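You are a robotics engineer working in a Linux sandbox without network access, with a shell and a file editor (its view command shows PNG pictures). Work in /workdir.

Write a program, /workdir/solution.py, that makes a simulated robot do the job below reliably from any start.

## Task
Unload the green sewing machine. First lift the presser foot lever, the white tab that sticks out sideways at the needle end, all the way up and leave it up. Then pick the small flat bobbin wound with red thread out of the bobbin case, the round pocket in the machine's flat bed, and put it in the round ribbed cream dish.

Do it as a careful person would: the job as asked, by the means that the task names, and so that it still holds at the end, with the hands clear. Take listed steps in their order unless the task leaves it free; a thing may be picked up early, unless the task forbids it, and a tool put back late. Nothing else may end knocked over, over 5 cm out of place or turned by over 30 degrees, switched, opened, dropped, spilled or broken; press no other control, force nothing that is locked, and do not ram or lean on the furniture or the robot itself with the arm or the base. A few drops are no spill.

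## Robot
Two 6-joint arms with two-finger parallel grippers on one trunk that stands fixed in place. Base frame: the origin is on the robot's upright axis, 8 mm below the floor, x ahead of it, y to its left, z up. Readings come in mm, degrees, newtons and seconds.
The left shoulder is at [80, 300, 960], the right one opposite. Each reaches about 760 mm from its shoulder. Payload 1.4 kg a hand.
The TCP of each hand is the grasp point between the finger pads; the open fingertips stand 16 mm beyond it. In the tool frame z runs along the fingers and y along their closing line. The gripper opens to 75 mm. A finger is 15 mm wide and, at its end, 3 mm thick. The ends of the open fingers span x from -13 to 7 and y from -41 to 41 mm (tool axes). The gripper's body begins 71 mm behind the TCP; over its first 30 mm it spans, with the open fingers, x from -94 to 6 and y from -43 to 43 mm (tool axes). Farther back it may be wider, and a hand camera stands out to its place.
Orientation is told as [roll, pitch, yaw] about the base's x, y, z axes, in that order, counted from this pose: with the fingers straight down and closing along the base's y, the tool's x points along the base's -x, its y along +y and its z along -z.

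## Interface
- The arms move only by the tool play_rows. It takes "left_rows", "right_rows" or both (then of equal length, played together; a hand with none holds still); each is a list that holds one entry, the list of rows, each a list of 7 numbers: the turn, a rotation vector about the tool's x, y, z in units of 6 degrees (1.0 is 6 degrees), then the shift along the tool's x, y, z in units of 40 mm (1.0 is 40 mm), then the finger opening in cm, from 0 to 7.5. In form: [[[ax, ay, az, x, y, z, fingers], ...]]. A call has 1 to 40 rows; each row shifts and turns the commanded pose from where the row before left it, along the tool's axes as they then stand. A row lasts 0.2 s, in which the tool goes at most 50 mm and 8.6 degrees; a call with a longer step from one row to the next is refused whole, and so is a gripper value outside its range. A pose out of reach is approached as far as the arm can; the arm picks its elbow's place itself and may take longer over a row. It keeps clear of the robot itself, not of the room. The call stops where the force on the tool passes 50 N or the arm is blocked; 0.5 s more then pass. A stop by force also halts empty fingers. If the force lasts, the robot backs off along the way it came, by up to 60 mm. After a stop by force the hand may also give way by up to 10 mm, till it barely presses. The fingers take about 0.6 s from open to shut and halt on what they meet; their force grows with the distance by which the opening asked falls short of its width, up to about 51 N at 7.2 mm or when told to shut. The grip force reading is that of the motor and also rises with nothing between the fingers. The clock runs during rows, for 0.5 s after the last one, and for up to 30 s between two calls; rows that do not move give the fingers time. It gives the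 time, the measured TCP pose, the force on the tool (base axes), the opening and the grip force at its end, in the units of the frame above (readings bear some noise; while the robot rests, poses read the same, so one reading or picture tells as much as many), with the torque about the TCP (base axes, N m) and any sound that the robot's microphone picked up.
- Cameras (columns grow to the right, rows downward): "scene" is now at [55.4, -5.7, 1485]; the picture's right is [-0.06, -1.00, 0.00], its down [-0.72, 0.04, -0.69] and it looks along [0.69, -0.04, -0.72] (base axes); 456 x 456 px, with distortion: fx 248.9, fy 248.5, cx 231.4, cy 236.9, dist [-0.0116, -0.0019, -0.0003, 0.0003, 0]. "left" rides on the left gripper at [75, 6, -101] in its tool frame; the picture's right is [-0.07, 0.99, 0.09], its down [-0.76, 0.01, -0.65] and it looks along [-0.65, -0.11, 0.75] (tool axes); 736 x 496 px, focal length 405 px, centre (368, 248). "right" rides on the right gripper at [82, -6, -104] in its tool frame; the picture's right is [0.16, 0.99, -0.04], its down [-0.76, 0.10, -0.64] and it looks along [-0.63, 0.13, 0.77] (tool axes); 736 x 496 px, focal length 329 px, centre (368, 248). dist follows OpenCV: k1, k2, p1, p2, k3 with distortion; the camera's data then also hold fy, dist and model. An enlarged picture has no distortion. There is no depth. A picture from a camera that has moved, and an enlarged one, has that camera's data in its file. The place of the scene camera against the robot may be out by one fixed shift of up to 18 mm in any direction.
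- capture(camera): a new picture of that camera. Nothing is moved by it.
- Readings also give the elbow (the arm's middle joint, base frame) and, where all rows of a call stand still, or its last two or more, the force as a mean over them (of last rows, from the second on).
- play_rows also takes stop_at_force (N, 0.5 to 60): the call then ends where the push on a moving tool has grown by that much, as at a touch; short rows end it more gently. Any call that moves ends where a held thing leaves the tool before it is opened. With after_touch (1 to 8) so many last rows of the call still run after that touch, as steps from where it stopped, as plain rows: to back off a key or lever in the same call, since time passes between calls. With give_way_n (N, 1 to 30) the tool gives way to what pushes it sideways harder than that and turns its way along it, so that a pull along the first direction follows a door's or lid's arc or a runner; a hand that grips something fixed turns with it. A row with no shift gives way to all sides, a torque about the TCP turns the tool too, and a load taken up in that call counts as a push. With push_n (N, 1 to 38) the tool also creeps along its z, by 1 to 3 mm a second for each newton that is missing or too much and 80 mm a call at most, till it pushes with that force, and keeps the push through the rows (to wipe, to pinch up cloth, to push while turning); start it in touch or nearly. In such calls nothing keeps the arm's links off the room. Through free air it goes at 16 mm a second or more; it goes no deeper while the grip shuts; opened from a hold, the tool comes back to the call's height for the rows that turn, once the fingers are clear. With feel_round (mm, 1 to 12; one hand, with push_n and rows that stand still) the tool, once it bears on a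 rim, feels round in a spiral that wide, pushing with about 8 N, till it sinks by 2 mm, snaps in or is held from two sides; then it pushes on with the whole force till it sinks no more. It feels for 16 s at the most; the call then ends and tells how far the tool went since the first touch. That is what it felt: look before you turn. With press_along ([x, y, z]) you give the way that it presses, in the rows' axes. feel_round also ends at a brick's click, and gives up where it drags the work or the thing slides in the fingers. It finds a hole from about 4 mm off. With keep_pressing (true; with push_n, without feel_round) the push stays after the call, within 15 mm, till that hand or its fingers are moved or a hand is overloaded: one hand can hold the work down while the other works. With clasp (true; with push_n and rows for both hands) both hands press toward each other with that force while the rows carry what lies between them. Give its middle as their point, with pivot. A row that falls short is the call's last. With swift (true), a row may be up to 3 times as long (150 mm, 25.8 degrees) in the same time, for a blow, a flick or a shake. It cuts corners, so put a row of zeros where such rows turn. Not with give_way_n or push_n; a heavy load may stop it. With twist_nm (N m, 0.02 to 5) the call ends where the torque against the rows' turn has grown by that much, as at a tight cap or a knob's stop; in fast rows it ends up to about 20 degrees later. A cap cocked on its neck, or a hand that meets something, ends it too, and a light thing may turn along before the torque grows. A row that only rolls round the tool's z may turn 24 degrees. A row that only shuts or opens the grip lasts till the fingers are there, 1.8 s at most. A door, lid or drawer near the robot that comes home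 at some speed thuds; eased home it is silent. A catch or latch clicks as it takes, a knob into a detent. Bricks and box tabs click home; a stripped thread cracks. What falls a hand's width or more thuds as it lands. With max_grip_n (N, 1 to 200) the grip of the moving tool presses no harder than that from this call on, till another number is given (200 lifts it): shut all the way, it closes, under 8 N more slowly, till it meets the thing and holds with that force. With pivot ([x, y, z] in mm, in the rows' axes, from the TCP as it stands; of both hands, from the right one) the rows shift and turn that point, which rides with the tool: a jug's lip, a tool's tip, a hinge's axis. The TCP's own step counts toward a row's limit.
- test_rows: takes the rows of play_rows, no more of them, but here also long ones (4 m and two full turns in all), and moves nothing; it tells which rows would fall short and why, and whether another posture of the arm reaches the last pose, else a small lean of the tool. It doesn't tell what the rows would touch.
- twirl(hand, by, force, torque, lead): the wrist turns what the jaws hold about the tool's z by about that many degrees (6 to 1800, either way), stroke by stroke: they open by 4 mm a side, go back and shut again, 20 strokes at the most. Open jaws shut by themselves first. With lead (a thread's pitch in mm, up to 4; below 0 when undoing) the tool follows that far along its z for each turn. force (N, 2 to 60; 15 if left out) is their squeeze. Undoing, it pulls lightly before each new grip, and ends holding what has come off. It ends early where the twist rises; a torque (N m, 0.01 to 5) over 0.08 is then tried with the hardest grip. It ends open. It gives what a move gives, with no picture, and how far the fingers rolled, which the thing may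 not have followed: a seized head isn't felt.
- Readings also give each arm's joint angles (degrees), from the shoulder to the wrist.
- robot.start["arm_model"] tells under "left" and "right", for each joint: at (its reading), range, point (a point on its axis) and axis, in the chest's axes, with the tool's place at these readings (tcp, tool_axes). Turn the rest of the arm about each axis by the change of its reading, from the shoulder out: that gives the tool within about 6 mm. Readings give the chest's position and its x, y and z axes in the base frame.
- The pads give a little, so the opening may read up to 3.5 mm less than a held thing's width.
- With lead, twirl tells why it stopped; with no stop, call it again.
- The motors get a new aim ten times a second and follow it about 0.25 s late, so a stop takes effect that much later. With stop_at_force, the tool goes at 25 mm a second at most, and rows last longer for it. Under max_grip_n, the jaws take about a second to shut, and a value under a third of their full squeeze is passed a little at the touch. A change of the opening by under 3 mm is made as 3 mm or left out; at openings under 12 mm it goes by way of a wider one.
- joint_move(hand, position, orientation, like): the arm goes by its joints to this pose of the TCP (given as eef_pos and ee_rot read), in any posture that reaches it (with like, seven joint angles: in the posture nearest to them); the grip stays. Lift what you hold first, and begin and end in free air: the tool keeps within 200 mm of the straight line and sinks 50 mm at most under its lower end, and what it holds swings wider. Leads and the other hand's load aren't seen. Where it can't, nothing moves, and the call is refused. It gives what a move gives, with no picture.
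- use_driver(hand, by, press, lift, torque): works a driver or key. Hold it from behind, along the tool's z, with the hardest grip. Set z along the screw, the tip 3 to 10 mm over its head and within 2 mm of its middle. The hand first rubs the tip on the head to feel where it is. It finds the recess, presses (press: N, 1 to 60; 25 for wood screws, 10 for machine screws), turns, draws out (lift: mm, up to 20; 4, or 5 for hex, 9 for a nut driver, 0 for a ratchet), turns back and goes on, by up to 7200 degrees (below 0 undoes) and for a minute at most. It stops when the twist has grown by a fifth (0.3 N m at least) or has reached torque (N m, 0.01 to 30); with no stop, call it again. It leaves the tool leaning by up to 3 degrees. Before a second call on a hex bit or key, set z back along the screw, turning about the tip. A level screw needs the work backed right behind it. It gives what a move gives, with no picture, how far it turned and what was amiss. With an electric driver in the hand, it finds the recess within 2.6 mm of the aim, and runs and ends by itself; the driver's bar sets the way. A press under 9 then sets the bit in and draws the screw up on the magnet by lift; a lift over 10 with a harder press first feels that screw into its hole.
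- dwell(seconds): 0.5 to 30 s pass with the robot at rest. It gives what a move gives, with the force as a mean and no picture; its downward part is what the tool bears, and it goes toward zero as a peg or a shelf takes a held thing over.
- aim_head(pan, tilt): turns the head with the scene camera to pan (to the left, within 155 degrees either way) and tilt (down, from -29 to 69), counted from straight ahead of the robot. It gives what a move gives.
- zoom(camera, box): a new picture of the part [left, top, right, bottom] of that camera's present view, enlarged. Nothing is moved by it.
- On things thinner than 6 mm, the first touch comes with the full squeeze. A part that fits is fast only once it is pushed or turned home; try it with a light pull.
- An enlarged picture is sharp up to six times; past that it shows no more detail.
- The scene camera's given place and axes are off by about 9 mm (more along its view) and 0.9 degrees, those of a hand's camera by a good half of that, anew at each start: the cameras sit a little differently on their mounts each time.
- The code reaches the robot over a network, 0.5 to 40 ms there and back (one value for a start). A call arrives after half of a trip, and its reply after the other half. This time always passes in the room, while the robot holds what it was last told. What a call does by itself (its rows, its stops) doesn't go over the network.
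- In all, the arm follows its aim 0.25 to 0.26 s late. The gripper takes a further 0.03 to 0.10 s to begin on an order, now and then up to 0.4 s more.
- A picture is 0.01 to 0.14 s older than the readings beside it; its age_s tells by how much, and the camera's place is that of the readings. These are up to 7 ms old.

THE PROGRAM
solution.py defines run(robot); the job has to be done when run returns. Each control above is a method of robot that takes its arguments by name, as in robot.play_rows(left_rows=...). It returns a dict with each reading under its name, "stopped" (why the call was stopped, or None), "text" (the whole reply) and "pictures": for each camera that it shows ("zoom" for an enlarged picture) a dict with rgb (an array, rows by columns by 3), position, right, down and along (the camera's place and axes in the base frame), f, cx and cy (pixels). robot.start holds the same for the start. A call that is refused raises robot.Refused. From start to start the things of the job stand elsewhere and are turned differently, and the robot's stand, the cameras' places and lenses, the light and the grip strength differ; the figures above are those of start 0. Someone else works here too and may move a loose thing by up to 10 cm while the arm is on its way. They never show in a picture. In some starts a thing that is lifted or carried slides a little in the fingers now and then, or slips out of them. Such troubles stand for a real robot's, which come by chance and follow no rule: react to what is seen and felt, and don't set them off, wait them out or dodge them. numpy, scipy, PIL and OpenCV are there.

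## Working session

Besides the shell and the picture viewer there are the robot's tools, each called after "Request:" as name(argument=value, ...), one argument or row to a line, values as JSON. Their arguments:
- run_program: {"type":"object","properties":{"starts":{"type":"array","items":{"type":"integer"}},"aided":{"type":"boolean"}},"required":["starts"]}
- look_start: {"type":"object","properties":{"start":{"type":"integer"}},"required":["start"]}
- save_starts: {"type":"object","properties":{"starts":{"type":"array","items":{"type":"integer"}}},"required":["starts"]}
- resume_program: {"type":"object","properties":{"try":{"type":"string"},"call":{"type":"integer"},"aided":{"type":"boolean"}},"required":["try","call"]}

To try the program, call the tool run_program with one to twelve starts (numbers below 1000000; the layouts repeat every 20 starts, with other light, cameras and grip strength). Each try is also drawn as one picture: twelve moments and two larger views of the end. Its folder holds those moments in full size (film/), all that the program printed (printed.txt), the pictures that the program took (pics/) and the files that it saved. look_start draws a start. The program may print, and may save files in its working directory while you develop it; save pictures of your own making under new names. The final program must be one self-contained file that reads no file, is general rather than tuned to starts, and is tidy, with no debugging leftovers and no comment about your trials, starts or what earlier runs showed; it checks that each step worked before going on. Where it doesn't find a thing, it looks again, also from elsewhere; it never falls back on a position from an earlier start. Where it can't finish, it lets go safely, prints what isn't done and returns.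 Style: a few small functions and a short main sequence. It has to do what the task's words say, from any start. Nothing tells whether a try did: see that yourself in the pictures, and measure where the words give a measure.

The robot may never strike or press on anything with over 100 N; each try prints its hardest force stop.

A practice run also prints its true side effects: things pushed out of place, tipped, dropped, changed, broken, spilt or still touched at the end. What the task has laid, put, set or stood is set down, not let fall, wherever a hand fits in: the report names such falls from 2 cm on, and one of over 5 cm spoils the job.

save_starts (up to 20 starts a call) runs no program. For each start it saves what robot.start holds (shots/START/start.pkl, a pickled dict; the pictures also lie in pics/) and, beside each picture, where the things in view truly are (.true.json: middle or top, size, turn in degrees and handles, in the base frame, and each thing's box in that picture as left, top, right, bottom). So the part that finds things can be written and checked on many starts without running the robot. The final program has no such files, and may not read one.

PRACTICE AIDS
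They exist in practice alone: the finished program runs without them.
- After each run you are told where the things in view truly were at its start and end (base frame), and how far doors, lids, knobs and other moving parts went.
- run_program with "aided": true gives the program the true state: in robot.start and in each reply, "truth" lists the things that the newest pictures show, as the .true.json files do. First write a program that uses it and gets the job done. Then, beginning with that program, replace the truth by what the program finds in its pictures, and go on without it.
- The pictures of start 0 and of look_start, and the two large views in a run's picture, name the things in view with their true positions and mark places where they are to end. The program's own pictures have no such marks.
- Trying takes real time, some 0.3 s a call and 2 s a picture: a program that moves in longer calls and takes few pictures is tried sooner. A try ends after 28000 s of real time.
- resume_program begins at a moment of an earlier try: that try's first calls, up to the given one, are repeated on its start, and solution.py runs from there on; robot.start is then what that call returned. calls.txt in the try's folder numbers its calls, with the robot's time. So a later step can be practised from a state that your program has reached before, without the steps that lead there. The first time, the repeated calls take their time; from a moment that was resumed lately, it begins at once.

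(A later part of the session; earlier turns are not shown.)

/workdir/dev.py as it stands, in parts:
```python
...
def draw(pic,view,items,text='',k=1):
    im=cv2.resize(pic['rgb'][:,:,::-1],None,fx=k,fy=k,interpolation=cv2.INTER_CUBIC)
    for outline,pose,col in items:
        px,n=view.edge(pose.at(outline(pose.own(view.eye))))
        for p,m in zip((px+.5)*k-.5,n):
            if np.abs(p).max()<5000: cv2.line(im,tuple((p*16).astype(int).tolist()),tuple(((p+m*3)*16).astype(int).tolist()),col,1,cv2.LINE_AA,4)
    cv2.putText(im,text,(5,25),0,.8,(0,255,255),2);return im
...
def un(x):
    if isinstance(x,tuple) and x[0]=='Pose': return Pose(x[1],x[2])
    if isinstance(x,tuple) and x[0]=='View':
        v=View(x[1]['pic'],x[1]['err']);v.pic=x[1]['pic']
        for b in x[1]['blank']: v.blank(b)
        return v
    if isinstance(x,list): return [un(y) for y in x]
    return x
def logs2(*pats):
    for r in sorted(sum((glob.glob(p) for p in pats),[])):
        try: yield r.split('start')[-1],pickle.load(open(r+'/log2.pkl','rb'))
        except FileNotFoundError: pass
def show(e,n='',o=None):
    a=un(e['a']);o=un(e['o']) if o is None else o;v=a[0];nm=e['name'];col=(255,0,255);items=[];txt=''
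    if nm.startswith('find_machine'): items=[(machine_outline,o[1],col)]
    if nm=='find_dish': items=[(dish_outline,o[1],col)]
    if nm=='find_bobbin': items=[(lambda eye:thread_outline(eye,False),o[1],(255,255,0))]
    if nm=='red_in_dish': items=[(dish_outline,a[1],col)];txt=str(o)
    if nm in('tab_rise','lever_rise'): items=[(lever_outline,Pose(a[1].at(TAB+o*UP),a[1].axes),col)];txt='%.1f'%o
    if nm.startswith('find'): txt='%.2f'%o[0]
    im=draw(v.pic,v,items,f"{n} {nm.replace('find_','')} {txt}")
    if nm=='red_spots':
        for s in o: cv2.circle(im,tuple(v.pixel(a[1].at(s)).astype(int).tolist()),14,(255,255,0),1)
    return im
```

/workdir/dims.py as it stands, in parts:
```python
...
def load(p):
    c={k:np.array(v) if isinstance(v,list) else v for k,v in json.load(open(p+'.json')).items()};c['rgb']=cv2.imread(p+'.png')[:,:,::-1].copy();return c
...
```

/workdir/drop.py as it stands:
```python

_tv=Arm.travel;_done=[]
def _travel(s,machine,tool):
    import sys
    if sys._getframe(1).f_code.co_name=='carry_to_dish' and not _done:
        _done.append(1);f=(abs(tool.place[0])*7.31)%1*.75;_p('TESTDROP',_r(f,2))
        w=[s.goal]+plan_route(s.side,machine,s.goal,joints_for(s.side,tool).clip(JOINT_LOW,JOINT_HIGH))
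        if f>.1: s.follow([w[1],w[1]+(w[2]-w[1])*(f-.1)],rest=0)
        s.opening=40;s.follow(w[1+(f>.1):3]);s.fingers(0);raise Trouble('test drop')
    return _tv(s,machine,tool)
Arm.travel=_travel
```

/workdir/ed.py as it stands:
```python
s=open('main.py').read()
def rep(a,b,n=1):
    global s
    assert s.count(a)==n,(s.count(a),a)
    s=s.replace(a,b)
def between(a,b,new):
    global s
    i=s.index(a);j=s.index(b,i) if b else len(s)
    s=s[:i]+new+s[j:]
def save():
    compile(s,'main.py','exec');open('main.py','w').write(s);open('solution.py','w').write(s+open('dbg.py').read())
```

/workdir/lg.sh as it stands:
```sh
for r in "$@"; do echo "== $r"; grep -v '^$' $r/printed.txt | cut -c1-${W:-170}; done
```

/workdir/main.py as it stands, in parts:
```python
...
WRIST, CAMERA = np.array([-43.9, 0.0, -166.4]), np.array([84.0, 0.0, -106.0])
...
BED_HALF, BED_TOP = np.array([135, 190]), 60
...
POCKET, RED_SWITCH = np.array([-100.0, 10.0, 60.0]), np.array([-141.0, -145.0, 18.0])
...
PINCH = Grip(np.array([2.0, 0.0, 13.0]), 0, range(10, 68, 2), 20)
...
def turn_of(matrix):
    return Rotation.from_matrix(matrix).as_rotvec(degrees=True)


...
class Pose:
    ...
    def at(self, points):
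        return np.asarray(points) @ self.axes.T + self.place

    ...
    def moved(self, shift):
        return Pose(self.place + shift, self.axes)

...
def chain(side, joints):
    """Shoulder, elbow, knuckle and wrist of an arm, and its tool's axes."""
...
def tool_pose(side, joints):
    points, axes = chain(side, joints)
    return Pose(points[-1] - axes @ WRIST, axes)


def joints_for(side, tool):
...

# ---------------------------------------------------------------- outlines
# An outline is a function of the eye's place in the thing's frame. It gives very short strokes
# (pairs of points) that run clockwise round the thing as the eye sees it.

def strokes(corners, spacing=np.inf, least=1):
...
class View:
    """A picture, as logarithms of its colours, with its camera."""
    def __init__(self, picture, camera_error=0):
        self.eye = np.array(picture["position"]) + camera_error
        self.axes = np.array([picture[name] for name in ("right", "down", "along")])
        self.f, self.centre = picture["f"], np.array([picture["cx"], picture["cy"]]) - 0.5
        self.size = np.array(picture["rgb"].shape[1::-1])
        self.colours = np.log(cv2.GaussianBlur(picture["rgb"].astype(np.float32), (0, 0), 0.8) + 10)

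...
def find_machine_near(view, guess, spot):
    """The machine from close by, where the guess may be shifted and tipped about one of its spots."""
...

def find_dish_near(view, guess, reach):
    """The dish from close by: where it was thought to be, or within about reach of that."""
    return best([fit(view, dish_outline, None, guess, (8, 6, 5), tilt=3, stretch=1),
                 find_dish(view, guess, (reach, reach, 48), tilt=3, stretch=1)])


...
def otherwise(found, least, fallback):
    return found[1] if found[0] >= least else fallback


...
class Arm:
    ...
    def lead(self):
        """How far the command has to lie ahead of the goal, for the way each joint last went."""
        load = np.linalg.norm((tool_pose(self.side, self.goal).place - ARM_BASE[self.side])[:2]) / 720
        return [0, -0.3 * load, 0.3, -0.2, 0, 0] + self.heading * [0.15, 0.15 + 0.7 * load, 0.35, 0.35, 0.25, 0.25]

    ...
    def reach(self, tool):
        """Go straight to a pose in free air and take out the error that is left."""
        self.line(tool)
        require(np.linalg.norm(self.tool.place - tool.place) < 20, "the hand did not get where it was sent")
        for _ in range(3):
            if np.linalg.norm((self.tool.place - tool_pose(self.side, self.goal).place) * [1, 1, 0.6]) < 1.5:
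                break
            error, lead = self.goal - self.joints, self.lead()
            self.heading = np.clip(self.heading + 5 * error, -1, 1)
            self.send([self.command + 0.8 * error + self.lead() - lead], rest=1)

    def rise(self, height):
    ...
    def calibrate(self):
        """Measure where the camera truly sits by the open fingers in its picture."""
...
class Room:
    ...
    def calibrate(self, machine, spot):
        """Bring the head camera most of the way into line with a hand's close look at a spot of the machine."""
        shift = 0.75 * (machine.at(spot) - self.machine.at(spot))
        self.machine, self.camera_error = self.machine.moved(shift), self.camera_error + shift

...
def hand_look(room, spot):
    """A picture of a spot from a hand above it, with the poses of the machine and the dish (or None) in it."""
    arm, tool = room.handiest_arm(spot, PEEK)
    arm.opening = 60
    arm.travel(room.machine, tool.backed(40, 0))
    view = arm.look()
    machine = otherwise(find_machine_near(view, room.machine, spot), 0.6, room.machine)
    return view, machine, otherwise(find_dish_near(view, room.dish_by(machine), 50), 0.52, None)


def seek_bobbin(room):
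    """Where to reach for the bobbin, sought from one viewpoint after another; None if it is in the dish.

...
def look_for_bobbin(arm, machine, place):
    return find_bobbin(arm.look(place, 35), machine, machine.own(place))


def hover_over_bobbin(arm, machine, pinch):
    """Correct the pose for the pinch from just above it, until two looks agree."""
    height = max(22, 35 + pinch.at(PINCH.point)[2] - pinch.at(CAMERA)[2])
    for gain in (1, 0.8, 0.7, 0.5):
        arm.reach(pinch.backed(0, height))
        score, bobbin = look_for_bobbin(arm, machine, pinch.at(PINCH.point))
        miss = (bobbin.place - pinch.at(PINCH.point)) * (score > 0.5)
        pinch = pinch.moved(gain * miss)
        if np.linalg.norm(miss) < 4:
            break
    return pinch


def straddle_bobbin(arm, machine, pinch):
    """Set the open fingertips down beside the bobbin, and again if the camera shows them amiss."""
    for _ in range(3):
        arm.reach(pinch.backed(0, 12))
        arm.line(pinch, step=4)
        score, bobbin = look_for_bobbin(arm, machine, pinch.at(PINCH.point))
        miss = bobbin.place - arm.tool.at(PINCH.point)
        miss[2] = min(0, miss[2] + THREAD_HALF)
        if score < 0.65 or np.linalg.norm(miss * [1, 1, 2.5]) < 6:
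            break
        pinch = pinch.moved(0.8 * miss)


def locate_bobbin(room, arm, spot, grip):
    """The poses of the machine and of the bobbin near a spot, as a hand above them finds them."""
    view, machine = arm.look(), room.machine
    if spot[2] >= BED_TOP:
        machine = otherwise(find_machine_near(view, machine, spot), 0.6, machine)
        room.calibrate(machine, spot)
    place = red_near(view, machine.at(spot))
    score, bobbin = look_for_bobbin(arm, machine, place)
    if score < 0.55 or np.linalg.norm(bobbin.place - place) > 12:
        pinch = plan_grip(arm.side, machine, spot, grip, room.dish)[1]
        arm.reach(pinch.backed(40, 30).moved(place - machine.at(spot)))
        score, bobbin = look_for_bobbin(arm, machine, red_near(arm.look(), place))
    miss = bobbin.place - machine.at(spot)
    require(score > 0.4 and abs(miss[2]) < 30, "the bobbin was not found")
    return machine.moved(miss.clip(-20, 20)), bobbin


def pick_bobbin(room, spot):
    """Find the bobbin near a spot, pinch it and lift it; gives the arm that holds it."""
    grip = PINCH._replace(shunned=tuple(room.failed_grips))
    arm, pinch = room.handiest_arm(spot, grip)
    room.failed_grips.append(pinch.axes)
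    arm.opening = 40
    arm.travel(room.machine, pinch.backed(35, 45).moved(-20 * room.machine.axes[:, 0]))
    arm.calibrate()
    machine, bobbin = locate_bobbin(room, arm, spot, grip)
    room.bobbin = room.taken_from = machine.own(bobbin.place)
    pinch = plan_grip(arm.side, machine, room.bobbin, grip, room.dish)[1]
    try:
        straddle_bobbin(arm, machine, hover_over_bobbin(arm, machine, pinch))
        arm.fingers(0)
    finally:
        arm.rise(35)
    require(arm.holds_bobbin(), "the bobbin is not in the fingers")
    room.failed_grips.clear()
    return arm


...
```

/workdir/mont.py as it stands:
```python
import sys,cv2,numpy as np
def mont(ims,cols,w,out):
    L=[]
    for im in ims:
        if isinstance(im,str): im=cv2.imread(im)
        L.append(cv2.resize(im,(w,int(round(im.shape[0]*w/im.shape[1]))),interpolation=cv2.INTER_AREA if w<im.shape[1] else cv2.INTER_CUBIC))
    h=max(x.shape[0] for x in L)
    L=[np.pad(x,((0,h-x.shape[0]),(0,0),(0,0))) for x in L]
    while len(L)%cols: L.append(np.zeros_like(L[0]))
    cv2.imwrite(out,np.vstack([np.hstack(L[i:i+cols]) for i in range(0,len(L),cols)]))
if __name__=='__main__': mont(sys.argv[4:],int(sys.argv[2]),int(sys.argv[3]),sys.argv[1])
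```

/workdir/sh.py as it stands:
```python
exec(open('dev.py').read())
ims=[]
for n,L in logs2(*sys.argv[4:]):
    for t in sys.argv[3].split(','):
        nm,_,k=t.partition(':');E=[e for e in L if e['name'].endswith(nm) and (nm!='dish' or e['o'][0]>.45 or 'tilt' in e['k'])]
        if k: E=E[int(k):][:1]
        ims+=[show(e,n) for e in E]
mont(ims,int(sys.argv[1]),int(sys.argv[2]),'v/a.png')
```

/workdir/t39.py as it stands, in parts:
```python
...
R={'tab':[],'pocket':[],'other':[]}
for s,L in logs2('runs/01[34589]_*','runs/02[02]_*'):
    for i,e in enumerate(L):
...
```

View /workdir/v/a.png

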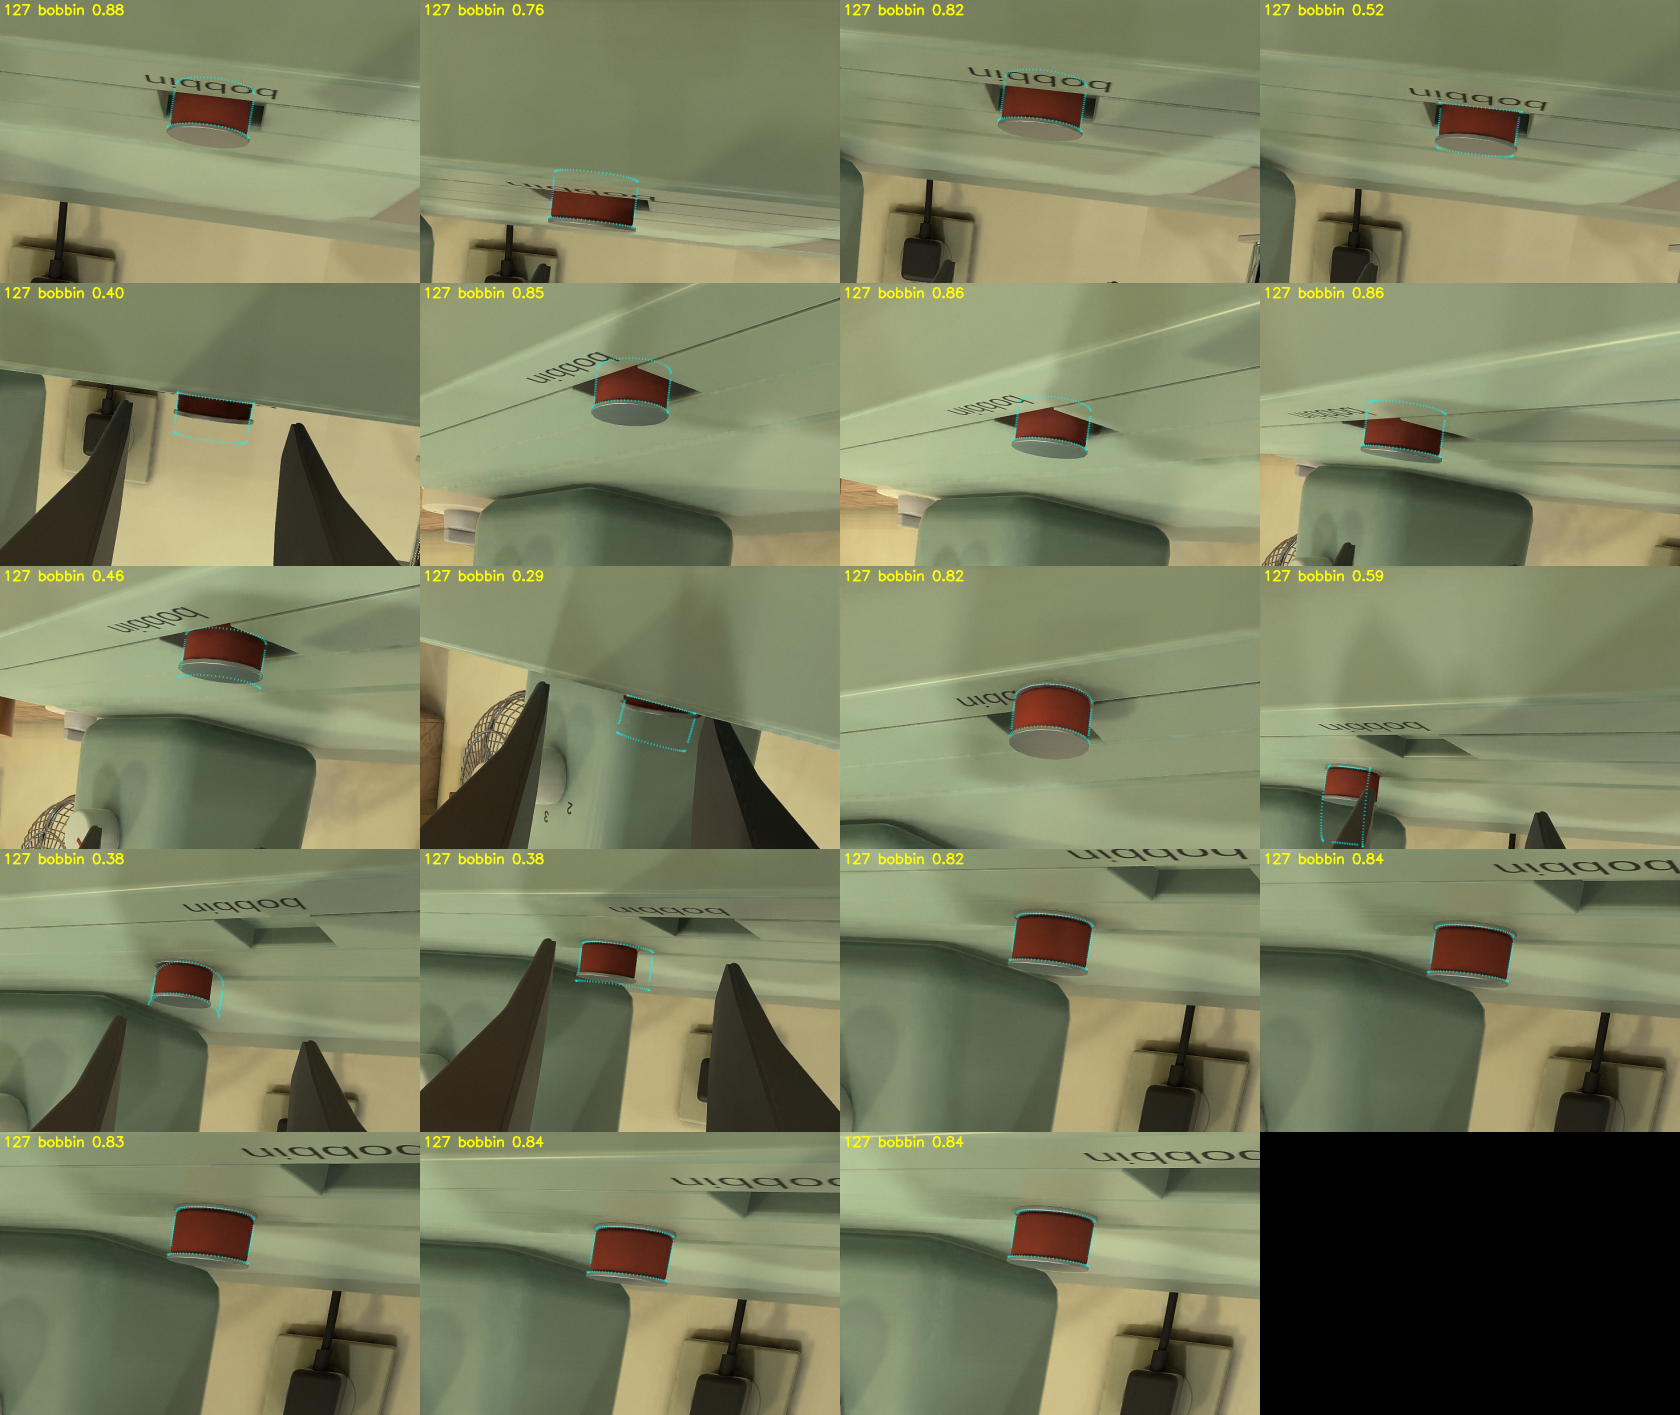

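```bash
cd /workdir && cat > t42.py <<'E'
exec(open('dev.py').read())
R=[]
for s,L in logs2('runs/01[34589]_*','runs/02[023]_*'):
    seq=[]
    for e in L:
        if e['name']=='find_bobbin': seq.append(e)
        elif e['name'] in('find_dish','find_dish_near','find_machine') and seq: break
    if len(seq)<2: continue
    P=[un(e['o'])[1].place for e in seq];al=[np.array(e['a'][0][1]['pic']['position']) for e in seq]
    R.append((int(s)%20,s,' '.join(f"{np.round(p-P[0]).astype(int).tolist()}{e['o'][0]:.1f}".replace(' ','') for p,e in zip(P[1:],seq[1:])),int((al[-1]-P[-2])[2])))
for r in sorted(R): print(*r)
E
python t42.py; W=150 sh lg.sh runs/023_start130 | sed -n '/TESTDROP/,$p' | grep -v 'scene_dish\|^find_machine \|scene fit' | head -75
```

```text
0 100 [2,-3,-1]0.9 68
0 100 [2,-4,-1]0.8 [4,-4,-1]0.9 46
0 140 [0,-4,-1]0.8 [0,-3,0]0.9 [2,-1,-2]0.9 46
0 160 [2,-3,0]0.8 [3,-3,1]0.9 47
0 60 [1,-3,-1]0.9 66
1 121 [-2,1,0]0.7 [-1,0,-2]0.8 80
1 141 [-2,0,0]0.7 [-2,-1,-1]0.8 79
2 142 [-1,1,0]0.6 [1,0,-1]0.7 90
2 142 [0,1,1]0.6 [1,0,0]0.7 90
2 142 [0,1,1]0.6 [1,0,0]0.7 91
2 62 [-1,0,2]0.7 103
2 62 [1,-2,-1]0.7 105
3 103 [3,0,0]0.8 60
3 143 [4,0,1]0.9 [7,-1,2]0.8 [5,-4,1]0.9 40
4 124 [1,-1,2]0.8 [2,0,1]0.9 63
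4 44 [3,1,0]0.9 73
5 125 [2,3,2]0.9 [1,3,2]0.8 [3,4,1]0.8 17
5 45 [2,0,2]0.8 42
5 45 [2,2,1]0.8 37
6 146 [-2,0,0]0.8 [-1,1,0]0.9 47
6 46 [0,2,-1]0.9 62
7 107 [-4,-11,14]0.8 [4,-6,16]0.3 -10
7 107 [-9,-15,12]0.5 11
7 127 [-2,-11,15]0.9 [-3,-15,15]0.8 [-4,-16,16]0.9 [4,-7,10]0.6 -7
7 127 [-3,-13,16]0.8 [-4,-17,16]0.8 [-4,-14,19]0.5 [3,-7,16]0.4 -6
7 167 [0,-13,12]0.8 [-1,-14,11]0.8 [10,-11,7]0.5 -9
7 67 [-2,-7,10]0.8 19
8 148 [-1,1,-1]0.9 [-1,2,-2]0.8 31
8 48 [0,1,0]0.9 48
9 129 [0,-3,6]0.9 [0,-5,7]0.9 [3,-3,4]0.7 4
10 110 [-10,0,-4]0.8 [-18,-8,-5]0.9 [-20,-12,-5]0.9 [-19,-14,-5]0.9 46
10 110 [-10,1,-4]0.8 63
10 130 [-10,-2,-5]0.8 [-14,-8,-4]0.8 [-13,-11,-4]0.8 [-13,-10,-5]0.8 [-16,-12,-6]0.8 45
10 130 [-7,-1,-4]0.8 [-10,-5,-5]0.8 [-11,-6,-5]0.8 [-13,-9,-6]0.8 [-14,-10,-6]0.9 46
11 131 [0,1,0]0.8 [1,1,0]0.8 [1,0,-1]0.8 [2,-1,-1]0.8 24
12 112 [1,3,0]0.7 [6,0,1]0.6 -2
12 112 [1,4,0]0.8 [1,3,0]0.8 0
12 132 [-15,8,4]0.7 [-15,9,5]0.7 [-47,-13,13]0.5 -6
12 52 [1,3,0]0.8 13
12 52 [2,4,0]0.9 12
13 153 [-1,2,0]0.7 [0,2,0]0.8 81
13 173 [1,2,0]0.7 [2,2,-1]0.7 86
13 53 [1,1,-2]0.7 104
14 114 [0,2,-1]0.9 30
14 154 [-1,1,0]0.8 [1,3,0]0.7 [1,3,0]0.8 9
15 155 [3,-6,1]0.8 [3,-6,1]0.9 [4,-6,0]0.9 36
15 55 [2,-4,0]0.9 53
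16 136 [0,3,-2]0.6 [0,4,-4]0.7 89
16 56 [-2,3,-1]0.6 102
16 56 [-5,3,8]0.7 97
16 56 [-6,4,9]0.7 94
17 117 [-7,1,10]0.8 [2,4,6]0.0 -7
17 137 [-7,1,10]0.8 [-6,1,9]0.7 [3,4,7]0.5 2
17 57 [-6,1,7]0.8 8
17 77 [0,1,8]0.7 14
18 138 [1,-1,-1]0.9 [2,-4,-1]0.9 [2,-3,-2]0.9 26
18 178 [1,-2,1]0.8 [3,-5,-1]0.9 30
19 159 [1,-2,-1]0.9 [3,-3,0]0.9 34
TESTDROP 0.51
  #69 78.1 l _travel/carry_to_dish [627.7,295.2,940.6] e [-4.9,-0.2,-2.8] w 19.6 
  #70 79.8 l _travel/carry_to_dish [581.4,258.1,940.8] e [-2.5,-0.2,-1.9] w 40.3  heard:thud
  #71 81.0 l fingers/_travel [581.2,258.3,940.5] e [-2.7,-0.0,-2.2] w 0.0 
Trouble: test drop
  #72 86.6 l send_home/survey [243.3,366.0,899.3] e [-0.7,-1.0,1.1] w 0.0 
red_in_dish 0.0
red_spots [[-149.9,-310.6,5.0],[-236.1,-351.7,5.0],[-167.9,62.6,5.0]]
  #80 96.1 l travel/_travel [595.1,274.0,904.9] e [-1.3,2.1,0.6] w 40.0 
find_bobbin 0.7 [629.9,288.9,806.2] up [-9.2,-1.2] yaw -64.6 
  #84 99.7 l line/reach [591.6,282.5,886.2] e [-2.1,-0.8,-4.8] w 40.0 
  #85 100.6 l reach/locate_bobbin [592.5,283.0,890.9] e [-1.2,-0.3,-0.1] w 40.0 
find_bobbin 0.74 [627.7,290.4,806.3] up [-9.2,-0.8] yaw -64.5 
  #89 105.0 l line/reach [622.7,288.7,842.5] e [-1.2,-1.2,1.7] w 40.0 
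  #90 105.9 l reach/hover_over_bobbin [623.1,289.2,841.0] e [-0.8,-0.7,0.2] w 40.0 
find_bobbin 0.77 [626.1,295.0,803.9] up [-9.5,-1.0] yaw -121.6 
  #93 108.5 l line/reach [624.0,289.3,839.4] e [1.8,-5.3,0.9] w 40.0 
  #94 109.5 l reach/hover_over_bobbin [622.9,289.3,839.4] e [0.7,-5.3,0.9] w 40.0 
  #95 110.4 l reach/hover_over_bobbin [620.8,291.5,839.3] e [-1.4,-3.1,0.8] w 40.0 
  #96 111.4 l reach/hover_over_bobbin [620.9,291.9,839.8] e [-1.3,-2.7,1.3] w 40.0 
find_bobbin 0.76 [625.6,296.4,803.6] up [-9.7,-1.1] yaw -64.2 
  #99 114.1 l line/reach [623.7,286.4,832.0] e [1.9,-9.3,3.8] w 40.0 
  #100 115.0 l reach/straddle_bobbin [623.7,287.1,831.6] e [1.9,-8.6,3.4] w 39.6 
  #101 116.0 l reach/straddle_bobbin [623.5,288.1,831.6] e [1.7,-7.6,3.4] w 39.6 
  #102 116.9 l reach/straddle_bobbin [623.8,289.4,831.1] e [2.0,-6.3,2.9] w 39.6 
  #103 118.7 l line/straddle_bobbin [625.4,283.9,826.0] e [3.6,-11.8,9.8] w 40.0 
find_bobbin 0.82 [622.7,293.0,803.1] up [-9.4,-1.3] yaw -121.5 
  #106 121.6 l line/reach [622.8,283.3,828.3] e [6.5,-19.6,4.4] w 39.6 
  #107 123.3 l line/rise [613.5,294.0,853.1] e [-2.8,-8.9,-5.8] w 40.0 
Trouble: the hand did not get where it was sent
  #108 131.0 l send_home/survey [243.3,368.2,897.3] e [-0.7,1.2,-0.9] w 40.0 
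red_in_dish 0.0
red_spots [[-150.2,-311.3,5.0],[-236.1,-352.4,5.0],[-168.9,62.2,5.0]]
  #116 141.8 l travel/_travel [595.5,265.6,902.1] e [0.4,1.7,0.3] w 40.0 
find_bobbin 0.77 [643.7,300.8,806.6] up [-8.6,-2.1] yaw -92.4 
  #120 145.7 l line/reach [601.2,277.3,889.6] e [1.6,0.5,-4.4] w 40.0 
  #121 146.6 l reach/locate_bobbin [594.0,277.7,892.4] e [-5.6,0.9,-1.6] w 40.0 
  #122 147.6 l reach/locate_bobbin [601.5,276.9,893.9] e [1.9,0.1,-0.1] w 40.0 
  #123 148.6 l reach/locate_bobbin [597.4,276.3,887.5] e [-2.2,-0.5,-6.5] w 40.0 
find_bobbin 0.76 [640.8,301.2,806.2] up [-8.7,-2.0] yaw -151.2 
  #127 153.6 l line/reach [634.2,294.3,845.0] e [-2.3,-6.6,4.4] w 40.0 
  #128 154.6 l reach/hover_over_bobbin [635.2,295.1,845.5] e [-1.3,-5.8,4.9] w 40.0 
  #129 155.5 l reach/hover_over_bobbin [635.4,295.6,845.1] e [-1.1,-5.3,4.5] w 39.6 
  #130 156.5 l reach/hover_over_bobbin [635.4,295.9,844.8] e [-1.1,-5.0,4.2] w 39.6 
find_bobbin 0.77 [627.2,297.9,802.8] up [-9.4,-1.2] yaw -92.7 
  #133 159.5 l line/reach [630.1,288.0,844.2] e [7.2,-9.6,7.0] w 40.0 
  #134 160.5 l reach/hover_over_bobbin [626.8,290.2,842.7] e [3.9,-7.4,5.5] w 40.0 
  #135 161.4 l reach/hover_over_bobbin [626.8,290.6,842.3] e [3.9,-7.0,5.1] w 39.6 
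  #136 162.4 l reach/hover_over_bobbin [626.3,291.1,842.2] e [3.4,-6.5,5.0] w 39.6 
find_bobbin 0.78 [622.0,293.9,803.2] up [-9.5,-1.0] yaw -121.5 
  #139 165.0 l line/reach [623.6,286.9,842.7] e [4.9,-7.5,5.2] w 40.0 
  #140 165.9 l reach/hover_over_bobbin [622.4,287.7,841.1] e [3.7,-6.7,3.6] w 39.6 
  #141 166.9 l reach/hover_over_bobbin [620.5,289.3,841.3] e [1.8,-5.1,3.8] w 39.6 
  #142 167.8 l reach/hover_over_bobbin [620.5,289.8,841.0] e [1.8,-4.6,3.5] w 39.6 
find_bobbin 0.79 [621.1,292.5,804.0] up [-9.6,-1.7] yaw -35.1 
  #145 170.5 l line/reach [622.1,283.3,832.8] e [4.7,-9.6,4.7] w 40.0 
  #146 171.4 l reach/straddle_bobbin [621.8,284.1,832.0] e [4.4,-8.8,3.9] w 39.6 
  #147 172.4 l reach/straddle_bobbin [621.4,284.6,831.7] e [4.0,-8.3,3.6] w 39.6 
  #148 173.3 l reach/straddle_bobbin [621.3,285.3,831.7] e [3.9,-7.6,3.6] w 39.6 
  #149 175.1 l line/straddle_bobbin [622.8,281.6,829.7] e [5.4,-11.3,13.6] w 39.6 
find_bobbin 0.81 [619.7,289.9,803.6] up [-9.4,-1.1] yaw -35.3 
  #152 177.8 l line/reach [621.5,280.2,831.9] e [10.4,-19.4,10.8] w 39.6 
  #153 179.6 l line/rise [608.7,290.5,851.3] e [-2.4,-9.1,-4.8] w 40.0 
Trouble: the hand did not get where it was sent
  #154 186.4 l send_home/survey [245.1,367.3,897.5] e [1.1,0.3,-0.7] w 40.0 
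red_in_dish 0.0
red_spots [[-235.1,-352.0,5.0],[-168.9,62.7,5.0]]
  #162 196.5 l travel/_travel [597.6,274.1,906.0] e [-1.4,0.6,0.4] w 40.0 
find_bobbin 0.68 [636.5,293.5,806.2] up [-9.5,-0.6] yaw -89.3 
  #166 200.3 l line/reach [600.5,293.3,901.6] e [0.5,1.4,5.1] w 40.0 
  #167 201.2 l reach/locate_bobbin [599.8,292.3,893.4] e [-0.2,0.4,-3.1] w 40.0 
  #168 202.2 l reach/locate_bobbin [601.5,292.1,897.8] e [1.5,0.2,1.3] w 40.0 
  #169 203.1 l reach/locate_bobbin [598.3,291.2,894.0] e [-1.7,-0.7,-2.5] w 40.0 
find_bobbin 0.71 [634.4,294.5,806.0] up [-9.3,-1.1] yaw -64.3 
  #173 207.7 l line/reach [628.7,291.4,845.2] e [-1.3,-2.8,4.8] w 40.0 
```

```bash
cd /workdir && ls runs/023_start127/pics | sed -n 1,80p | tr '\n' ' '; cat runs/023_start127/pics/*_right.json | head -c 700; cat tr.py
```

```text
000_left.json 000_left.png 000_right.json 000_right.png 000_scene.json 000_scene.png 001_zoom.json 001_zoom.png 002_zoom.json 002_zoom.png 003_zoom.json 003_zoom.png 004_zoom.json 004_zoom.png 005_zoom.json 005_zoom.png 008_right.json 008_right.png 009_zoom.json 009_zoom.png 010_right.json 010_right.png 015_right.json 015_right.png 026_right.json 026_right.png 029_zoom.json 029_zoom.png 030_zoom.json 030_zoom.png 031_zoom.json 031_zoom.png 032_zoom.json 032_zoom.png 033_zoom.json 033_zoom.png 034_zoom.json 034_zoom.png 035_zoom.json 035_zoom.png 036_zoom.json 036_zoom.png 037_zoom.json 037_zoom.png 040_right.json 040_right.png 041_right.json 041_right.png 042_zoom.json 042_zoom.png 048_right.json 048_right.png 049_zoom.json 049_zoom.png 051_right.json 051_right.png 052_zoom.json 052_zoom.png 058_right.json 058_right.png 059_zoom.json 059_zoom.png 064_right.json 064_right.png 065_zoom.json 065_zoom.png 071_zoom.json 071_zoom.png 072_zoom.json 072_zoom.png 073_zoom.json 073_zoom.png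 074_zoom.json 074_zoom.png 075_zoom.json 075_zoom.png 076_zoom.json 076_zoom.png 077_zoom.json 077_zoom.png {"position": [312.8, -312.0, 991.7], "right": [-0.1432, 0.9895, -0.0177], "down": [0.7699, 0.1226, 0.6262], "along": [0.6218, 0.0761, -0.7794], "f": 402.4, "cx": 368.0, "cy": 248.0, "age_s": 0.123}{"position": [562.3, -94.1, 976.2], "right": [-0.3369, -0.238, -0.9109], "down": [-0.8081, 0.5696, 0.1501], "along": [0.4832, 0.7867, -0.3842], "f": 402.4, "cx": 368.0, "cy": 248.0, "age_s": 0.121}{"position": [562.3, -94.2, 976.2], "right": [-0.3368, -0.2379, -0.911], "down": [-0.8081, 0.5696, 0.15], "along": [0.4832, 0.7868, -0.384], "f": 402.4, "cx": 368.0, "cy": 248.0, "age_s": 0.11}{"position": [630.4, -87.6, 931.3], "right": [-0.3203, -0.3033, -0.8974], "down": [-0.8794, 0.4475, 0.1626], "aloimport json,numpy as np,pickle
def truth(i):
    d={}
    for c in ('scene','left','right'):
        for x in json.load(open(f'shots/{i}/pics/000_{c}.true.json'))['things']: d.setdefault(x['name'],x)
    return d
def start(i): return pickle.load(open(f'shots/{i}/start.pkl','rb'))
def Rz(a):
    a=np.radians(a);return np.array([[np.cos(a),-np.sin(a),0],[np.sin(a),np.cos(a),0],[0,0,1]])
def mpose(d):
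    l=d['presser foot lever']
    if 'sewing machine' in d:
        m=d['sewing machine'];o=np.array(m['centre']);o[2]=m['foot_top_z'][0]
        return o,m['yaw']+90,1
    if 'sewing run key' in d:
        ax=d['sewing run key']['axis'];a=np.degrees(np.arctan2(ax[1],ax[0]))
    else:
        v=np.array(l['handles'][0])-l['centre'];a=np.degrees(np.arctan2(v[1],v[0])-np.arctan2(24,2))
    return np.array(l['handles'][0])-Rz(a)@[17,165.5,109],a,0
if __name__=='__main__':
  for i in range(20):
    d=truth(i)
    o,a,ok=mpose(d);R=Rz(a)
    loc=lambda p:np.round(R.T@(np.array(p)-o)).tolist()
    l=d.get('presser foot lever');b=d.get('wound bobbin');r=d.get('ramekin')
    B=o+R@[-100,10,60]
    ds=lambda p:[round(np.linalg.norm(np.array(p[:2])-[60,y])) for y in (300,-300)]
    print(i,'M',o.round(),round(a),ok,'dL',ds(l['handles'][0]),'dB',ds(B),'dR',ds(r['centre']),'R',loc(r['centre']),r['size'],'sh', loc([60,300,960])[:2],loc([60,-300,960])[:2], (loc(b['centre']),b['size']) if b else '', loc(d['potted money plant']['centre']) if 'potted money plant' in d else '', l['now'])
  print(truth(4)['needle bar'],truth(4)['bobbin winder switch'])
```

View /workdir/runs/023_start127/film.png

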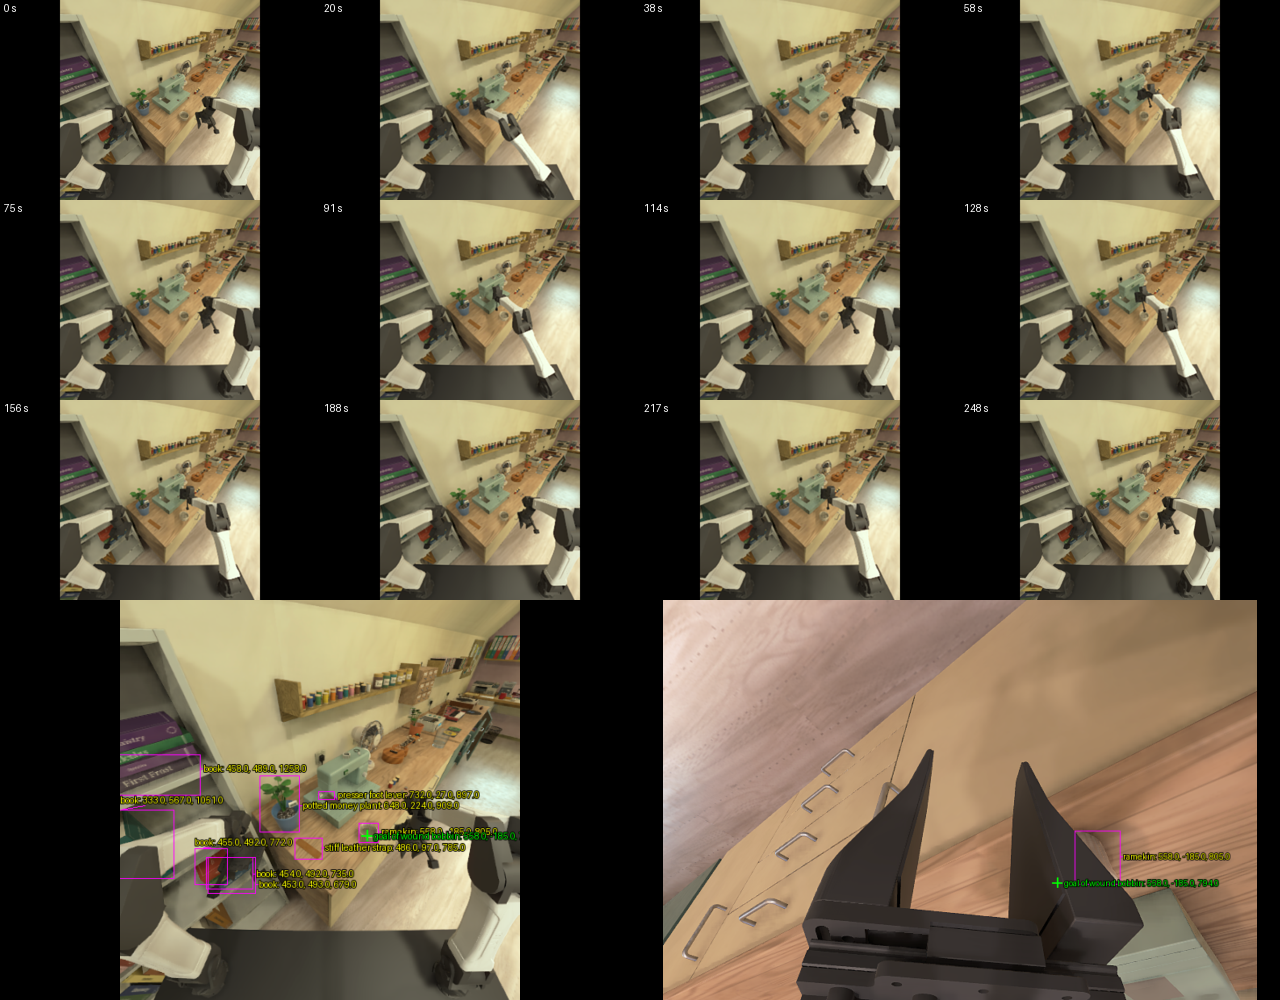

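```bash
cd /workdir && cat > t43.py <<'E'
exec(open('dev.py').read())
import json
r,side=sys.argv[1:3];L=next(logs2(r))[1]
e=[e for e in L if e['name']=='find_machine_near' and np.allclose(e['a'][2],POCKET)][0];M=un(e['o'])[1];v0=un(e['a'])[0];err=e['a'][0][1]['err']
ims=[];on=False;k=0
for f in sorted(glob.glob(f'{r}/pics/*_{side}.json')):
    p=json.load(open(f))
    if np.allclose(p['position'],v0.pic['position'],atol=.3): on=True
    if not on: continue
    p['rgb']=cv2.imread(f[:-4]+'png')[:,:,::-1].copy();v=View(p,err)
    s,m=find_machine_near(v,M,POCKET)
    print(f[-14:],p['position'],round(s,2),m.at(POCKET)-M.at(POCKET),turn_of(m.axes@M.axes.T))
    ims.append(draw(p,v,[(machine_outline,m,(255,0,255)),(machine_outline,M,(255,255,0))],f[-14:]));k+=1
    if k==6: break
mont(ims,3,560,'v/a.png')
E
python t43.py runs/023_start130 left; python t43.py runs/023_start127 right
```

```text
/042_left.json [497.7, 304.9, 1004.8] 0.72 [-0.  0.  0.] [-0.  0.  0.]
/043_left.json [497.7, 304.8, 1004.9] 0.72 [-0.  -0.1  0.1] [0. 0. 0.]
/050_left.json [548.5, 342.6, 928.7] 0.6 [-7.  -0.6 -4. ] [0.4 0.  0. ]
/057_left.json [539.9, 341.8, 925.6] 0.64 [-9.  -4.5 -5.2] [ 0.3 -0.1 -0.3]
/064_left.json [536.2, 339.6, 926.2] 0.67 [-10.3  -6.2  -5.2] [ 0.4  0.  -0.5]
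/071_left.json [535.8, 336.1, 910.2] 0.65 [-13.1  -8.8  -6.4] [ 0.4  0.1 -0.6]
040_right.json [607.2, -276.7, 886.0] 0.71 [ 0.  -0.   0.1] [-0.  0. -0.]
041_right.json [607.2, -276.7, 885.9] 0.71 [-0.  -0.1 -0. ] [-0.  0.  0.]
048_right.json [636.4, -240.3, 861.5] 0.58 [ -1.4 -16.3  16.3] [ 0.  -1.3  0.2]
051_right.json [638.0, -251.5, 882.6] 0.64 [ -1.9 -20.3  16.9] [-0.  -1.1 -0. ]
058_right.json [635.1, -254.8, 883.0] 0.66 [ -2.6 -17.7  17.2] [-0.1 -0.8 -0.1]
064_right.json [637.5, -252.9, 841.2] 0.6 [  2.7 -12.8  10.2] [ 0.3 -0.9  0.2]
```

View /workdir/v/a.png

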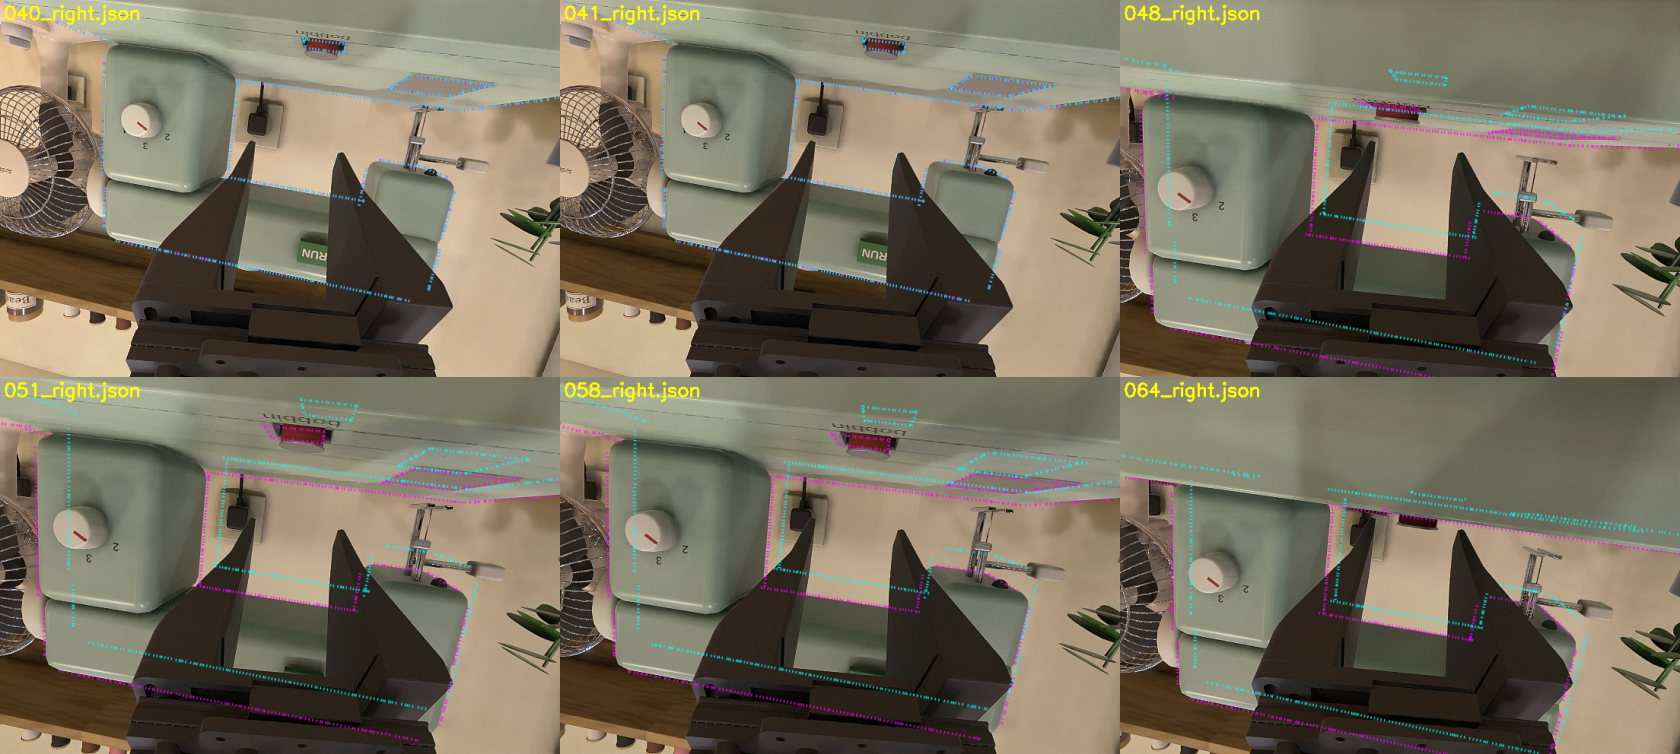

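```bash
cd /workdir && python - <<'E'
exec(open('ed.py').read())
rep('''

# ---------------------------------------------------------------- outlines
''','''

def above(side, tool, height):
    """A pose about height above another with the elbow bent alike, so that the arm's errors are alike too."""
    joints = joints_for(side, tool)
    shoulder, _, knuckle, _ = chain(side, joints)[0]
    lift = np.degrees(height / np.hypot(*(knuckle - shoulder)[:2]))
    return tool_pose(side, joints + [0, -lift, 0, lift, 0, 0])


# ---------------------------------------------------------------- outlines
''')
rep('''            error, lead = self.goal - self.joints, self.lead()
''','''            error, lead = self.goal - self.joints, self.lead()
            if self.goal[2] < 40:  # a nearly straight elbow leaves its error to its neighbours
                error += error[2] * np.array([0, 0.5, -1, 0.5, 0, 0])
''')
between('def hover_over_bobbin','def straddle_bobbin','''def hover_over_bobbin(arm, machine, pinch):
    """Correct the pose for the pinch from above it, high enough for the camera, until two looks agree."""
    camera_below = pinch.at(PINCH.point)[2] - pinch.at(CAMERA)[2]
    for look, gain in enumerate((1, 0.9, 0.8, 0.7, 0.5)):
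        arm.reach(above(arm.side, pinch, max(22 if look else 42, 35 + camera_below)))
        score, bobbin = look_for_bobbin(arm, machine, pinch.at(PINCH.point))
        miss = (bobbin.place - pinch.at(PINCH.point)) * (score > 0.55)
        pinch, machine = pinch.moved(gain * miss), machine.moved(gain * miss)
        if look and np.linalg.norm(miss) < 4:
            break
    return machine, pinch


''')
rep('''        if score < 0.65 or np.linalg.norm(miss * [1, 1, 2.5]) < 6:
''','''        if score < 0.65 or np.linalg.norm(miss * [1, 1, 2.5] @ pinch.axes * [1, 0.6, 1]) < 6:
''')
rep('straddle_bobbin(arm, machine, hover_over_bobbin(arm, machine, pinch))','straddle_bobbin(arm, *hover_over_bobbin(arm, machine, pinch))')
rep('''    view, machine = arm.look(), room.machine
    if spot[2] >= BED_TOP:
        machine = otherwise(find_machine_near(view, machine, spot), 0.6, machine)
        room.calibrate(machine, spot)
''','''    view = arm.look()
    machine = otherwise(find_machine_near(view, room.machine, spot), 0.6, room.machine)
    if spot[2] >= BED_TOP:
        room.calibrate(machine, spot)
    else:  # from over the table too little of the machine shows to tell more than its axes
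        machine = machine.moved(room.machine.at(spot) - machine.at(spot))
''')
save()
E
cat main.py dbg.py drop.py > solution.py; python sh.py 4 420 find_bobbin,red_spots runs/023_start142; W=150 sh lg.sh runs/023_start142 | sed -n '/TESTDROP/,$p' | head -24
```

```text
TESTDROP 0.17
  #52 70.2 l _travel/carry_to_dish [571.2,269.1,900.7] e [1.9,-1.8,-2.9] w 19.6 
  #53 72.1 l _travel/carry_to_dish [528.0,206.2,901.4] e [-0.9,0.7,-2.0] w 39.6  heard:thud
  #54 73.2 l fingers/_travel [528.0,206.1,901.4] e [-0.9,0.6,-2.0] w 0.0 
Trouble: test drop
  #55 78.8 l send_home/survey [244.0,366.9,897.4] e [-0.0,-0.1,-0.8] w 0.0 
find_machine 0.79 [597.5,431.6,771.5] up [-0.0,-0.0] yaw 86.5 
scene fit 0.76 [596.6,432.4,771.1]
scene_dish 1.0 [513.0,188.7,771.1] up [0.0,0.0] yaw 86.0 [88.1,46.5]
red_in_dish 0.0
red_spots [[-151.7,-306.6,5.0],[-236.7,-348.6,5.0],[-166.4,17.8,5.0]]
  #63 90.2 l travel/_travel [567.7,253.4,880.4] e [3.5,-0.5,11.6] w 40.0 
find_fingers 0.87 [0.7,0.3,-0.6] up [4.1,-9.8] yaw 103.8 
find_bobbin 0.18 [557.5,280.9,781.2] up [-21.0,-10.7] yaw -63.8 
  #69 94.3 l line/reach [566.8,273.7,865.7] e [1.4,-1.0,7.0] w 40.0 
  #70 95.3 l reach/locate_bobbin [564.0,274.1,853.4] e [-1.4,-0.6,-5.3] w 40.0 
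  #71 96.2 l reach/locate_bobbin [564.8,274.1,859.1] e [-0.6,-0.6,0.4] w 40.0 
find_bobbin 0.0 [568.1,255.2,767.4] up [-0.0,-0.0] yaw 86.0 
Trouble: the bobbin was not found
  #75 105.7 l send_home/survey [242.4,365.7,899.0] e [-1.6,-1.3,0.8] w 40.0 
find_machine 0.77 [597.9,431.9,771.4] up [-0.0,-0.0] yaw 86.3 
scene fit 0.74 [597.0,432.2,771.2]
scene_dish 0.95 [440.2,218.1,771.2] up [0.0,0.0] yaw 85.9 [87.5,46.8]
red_in_dish 0.0
```

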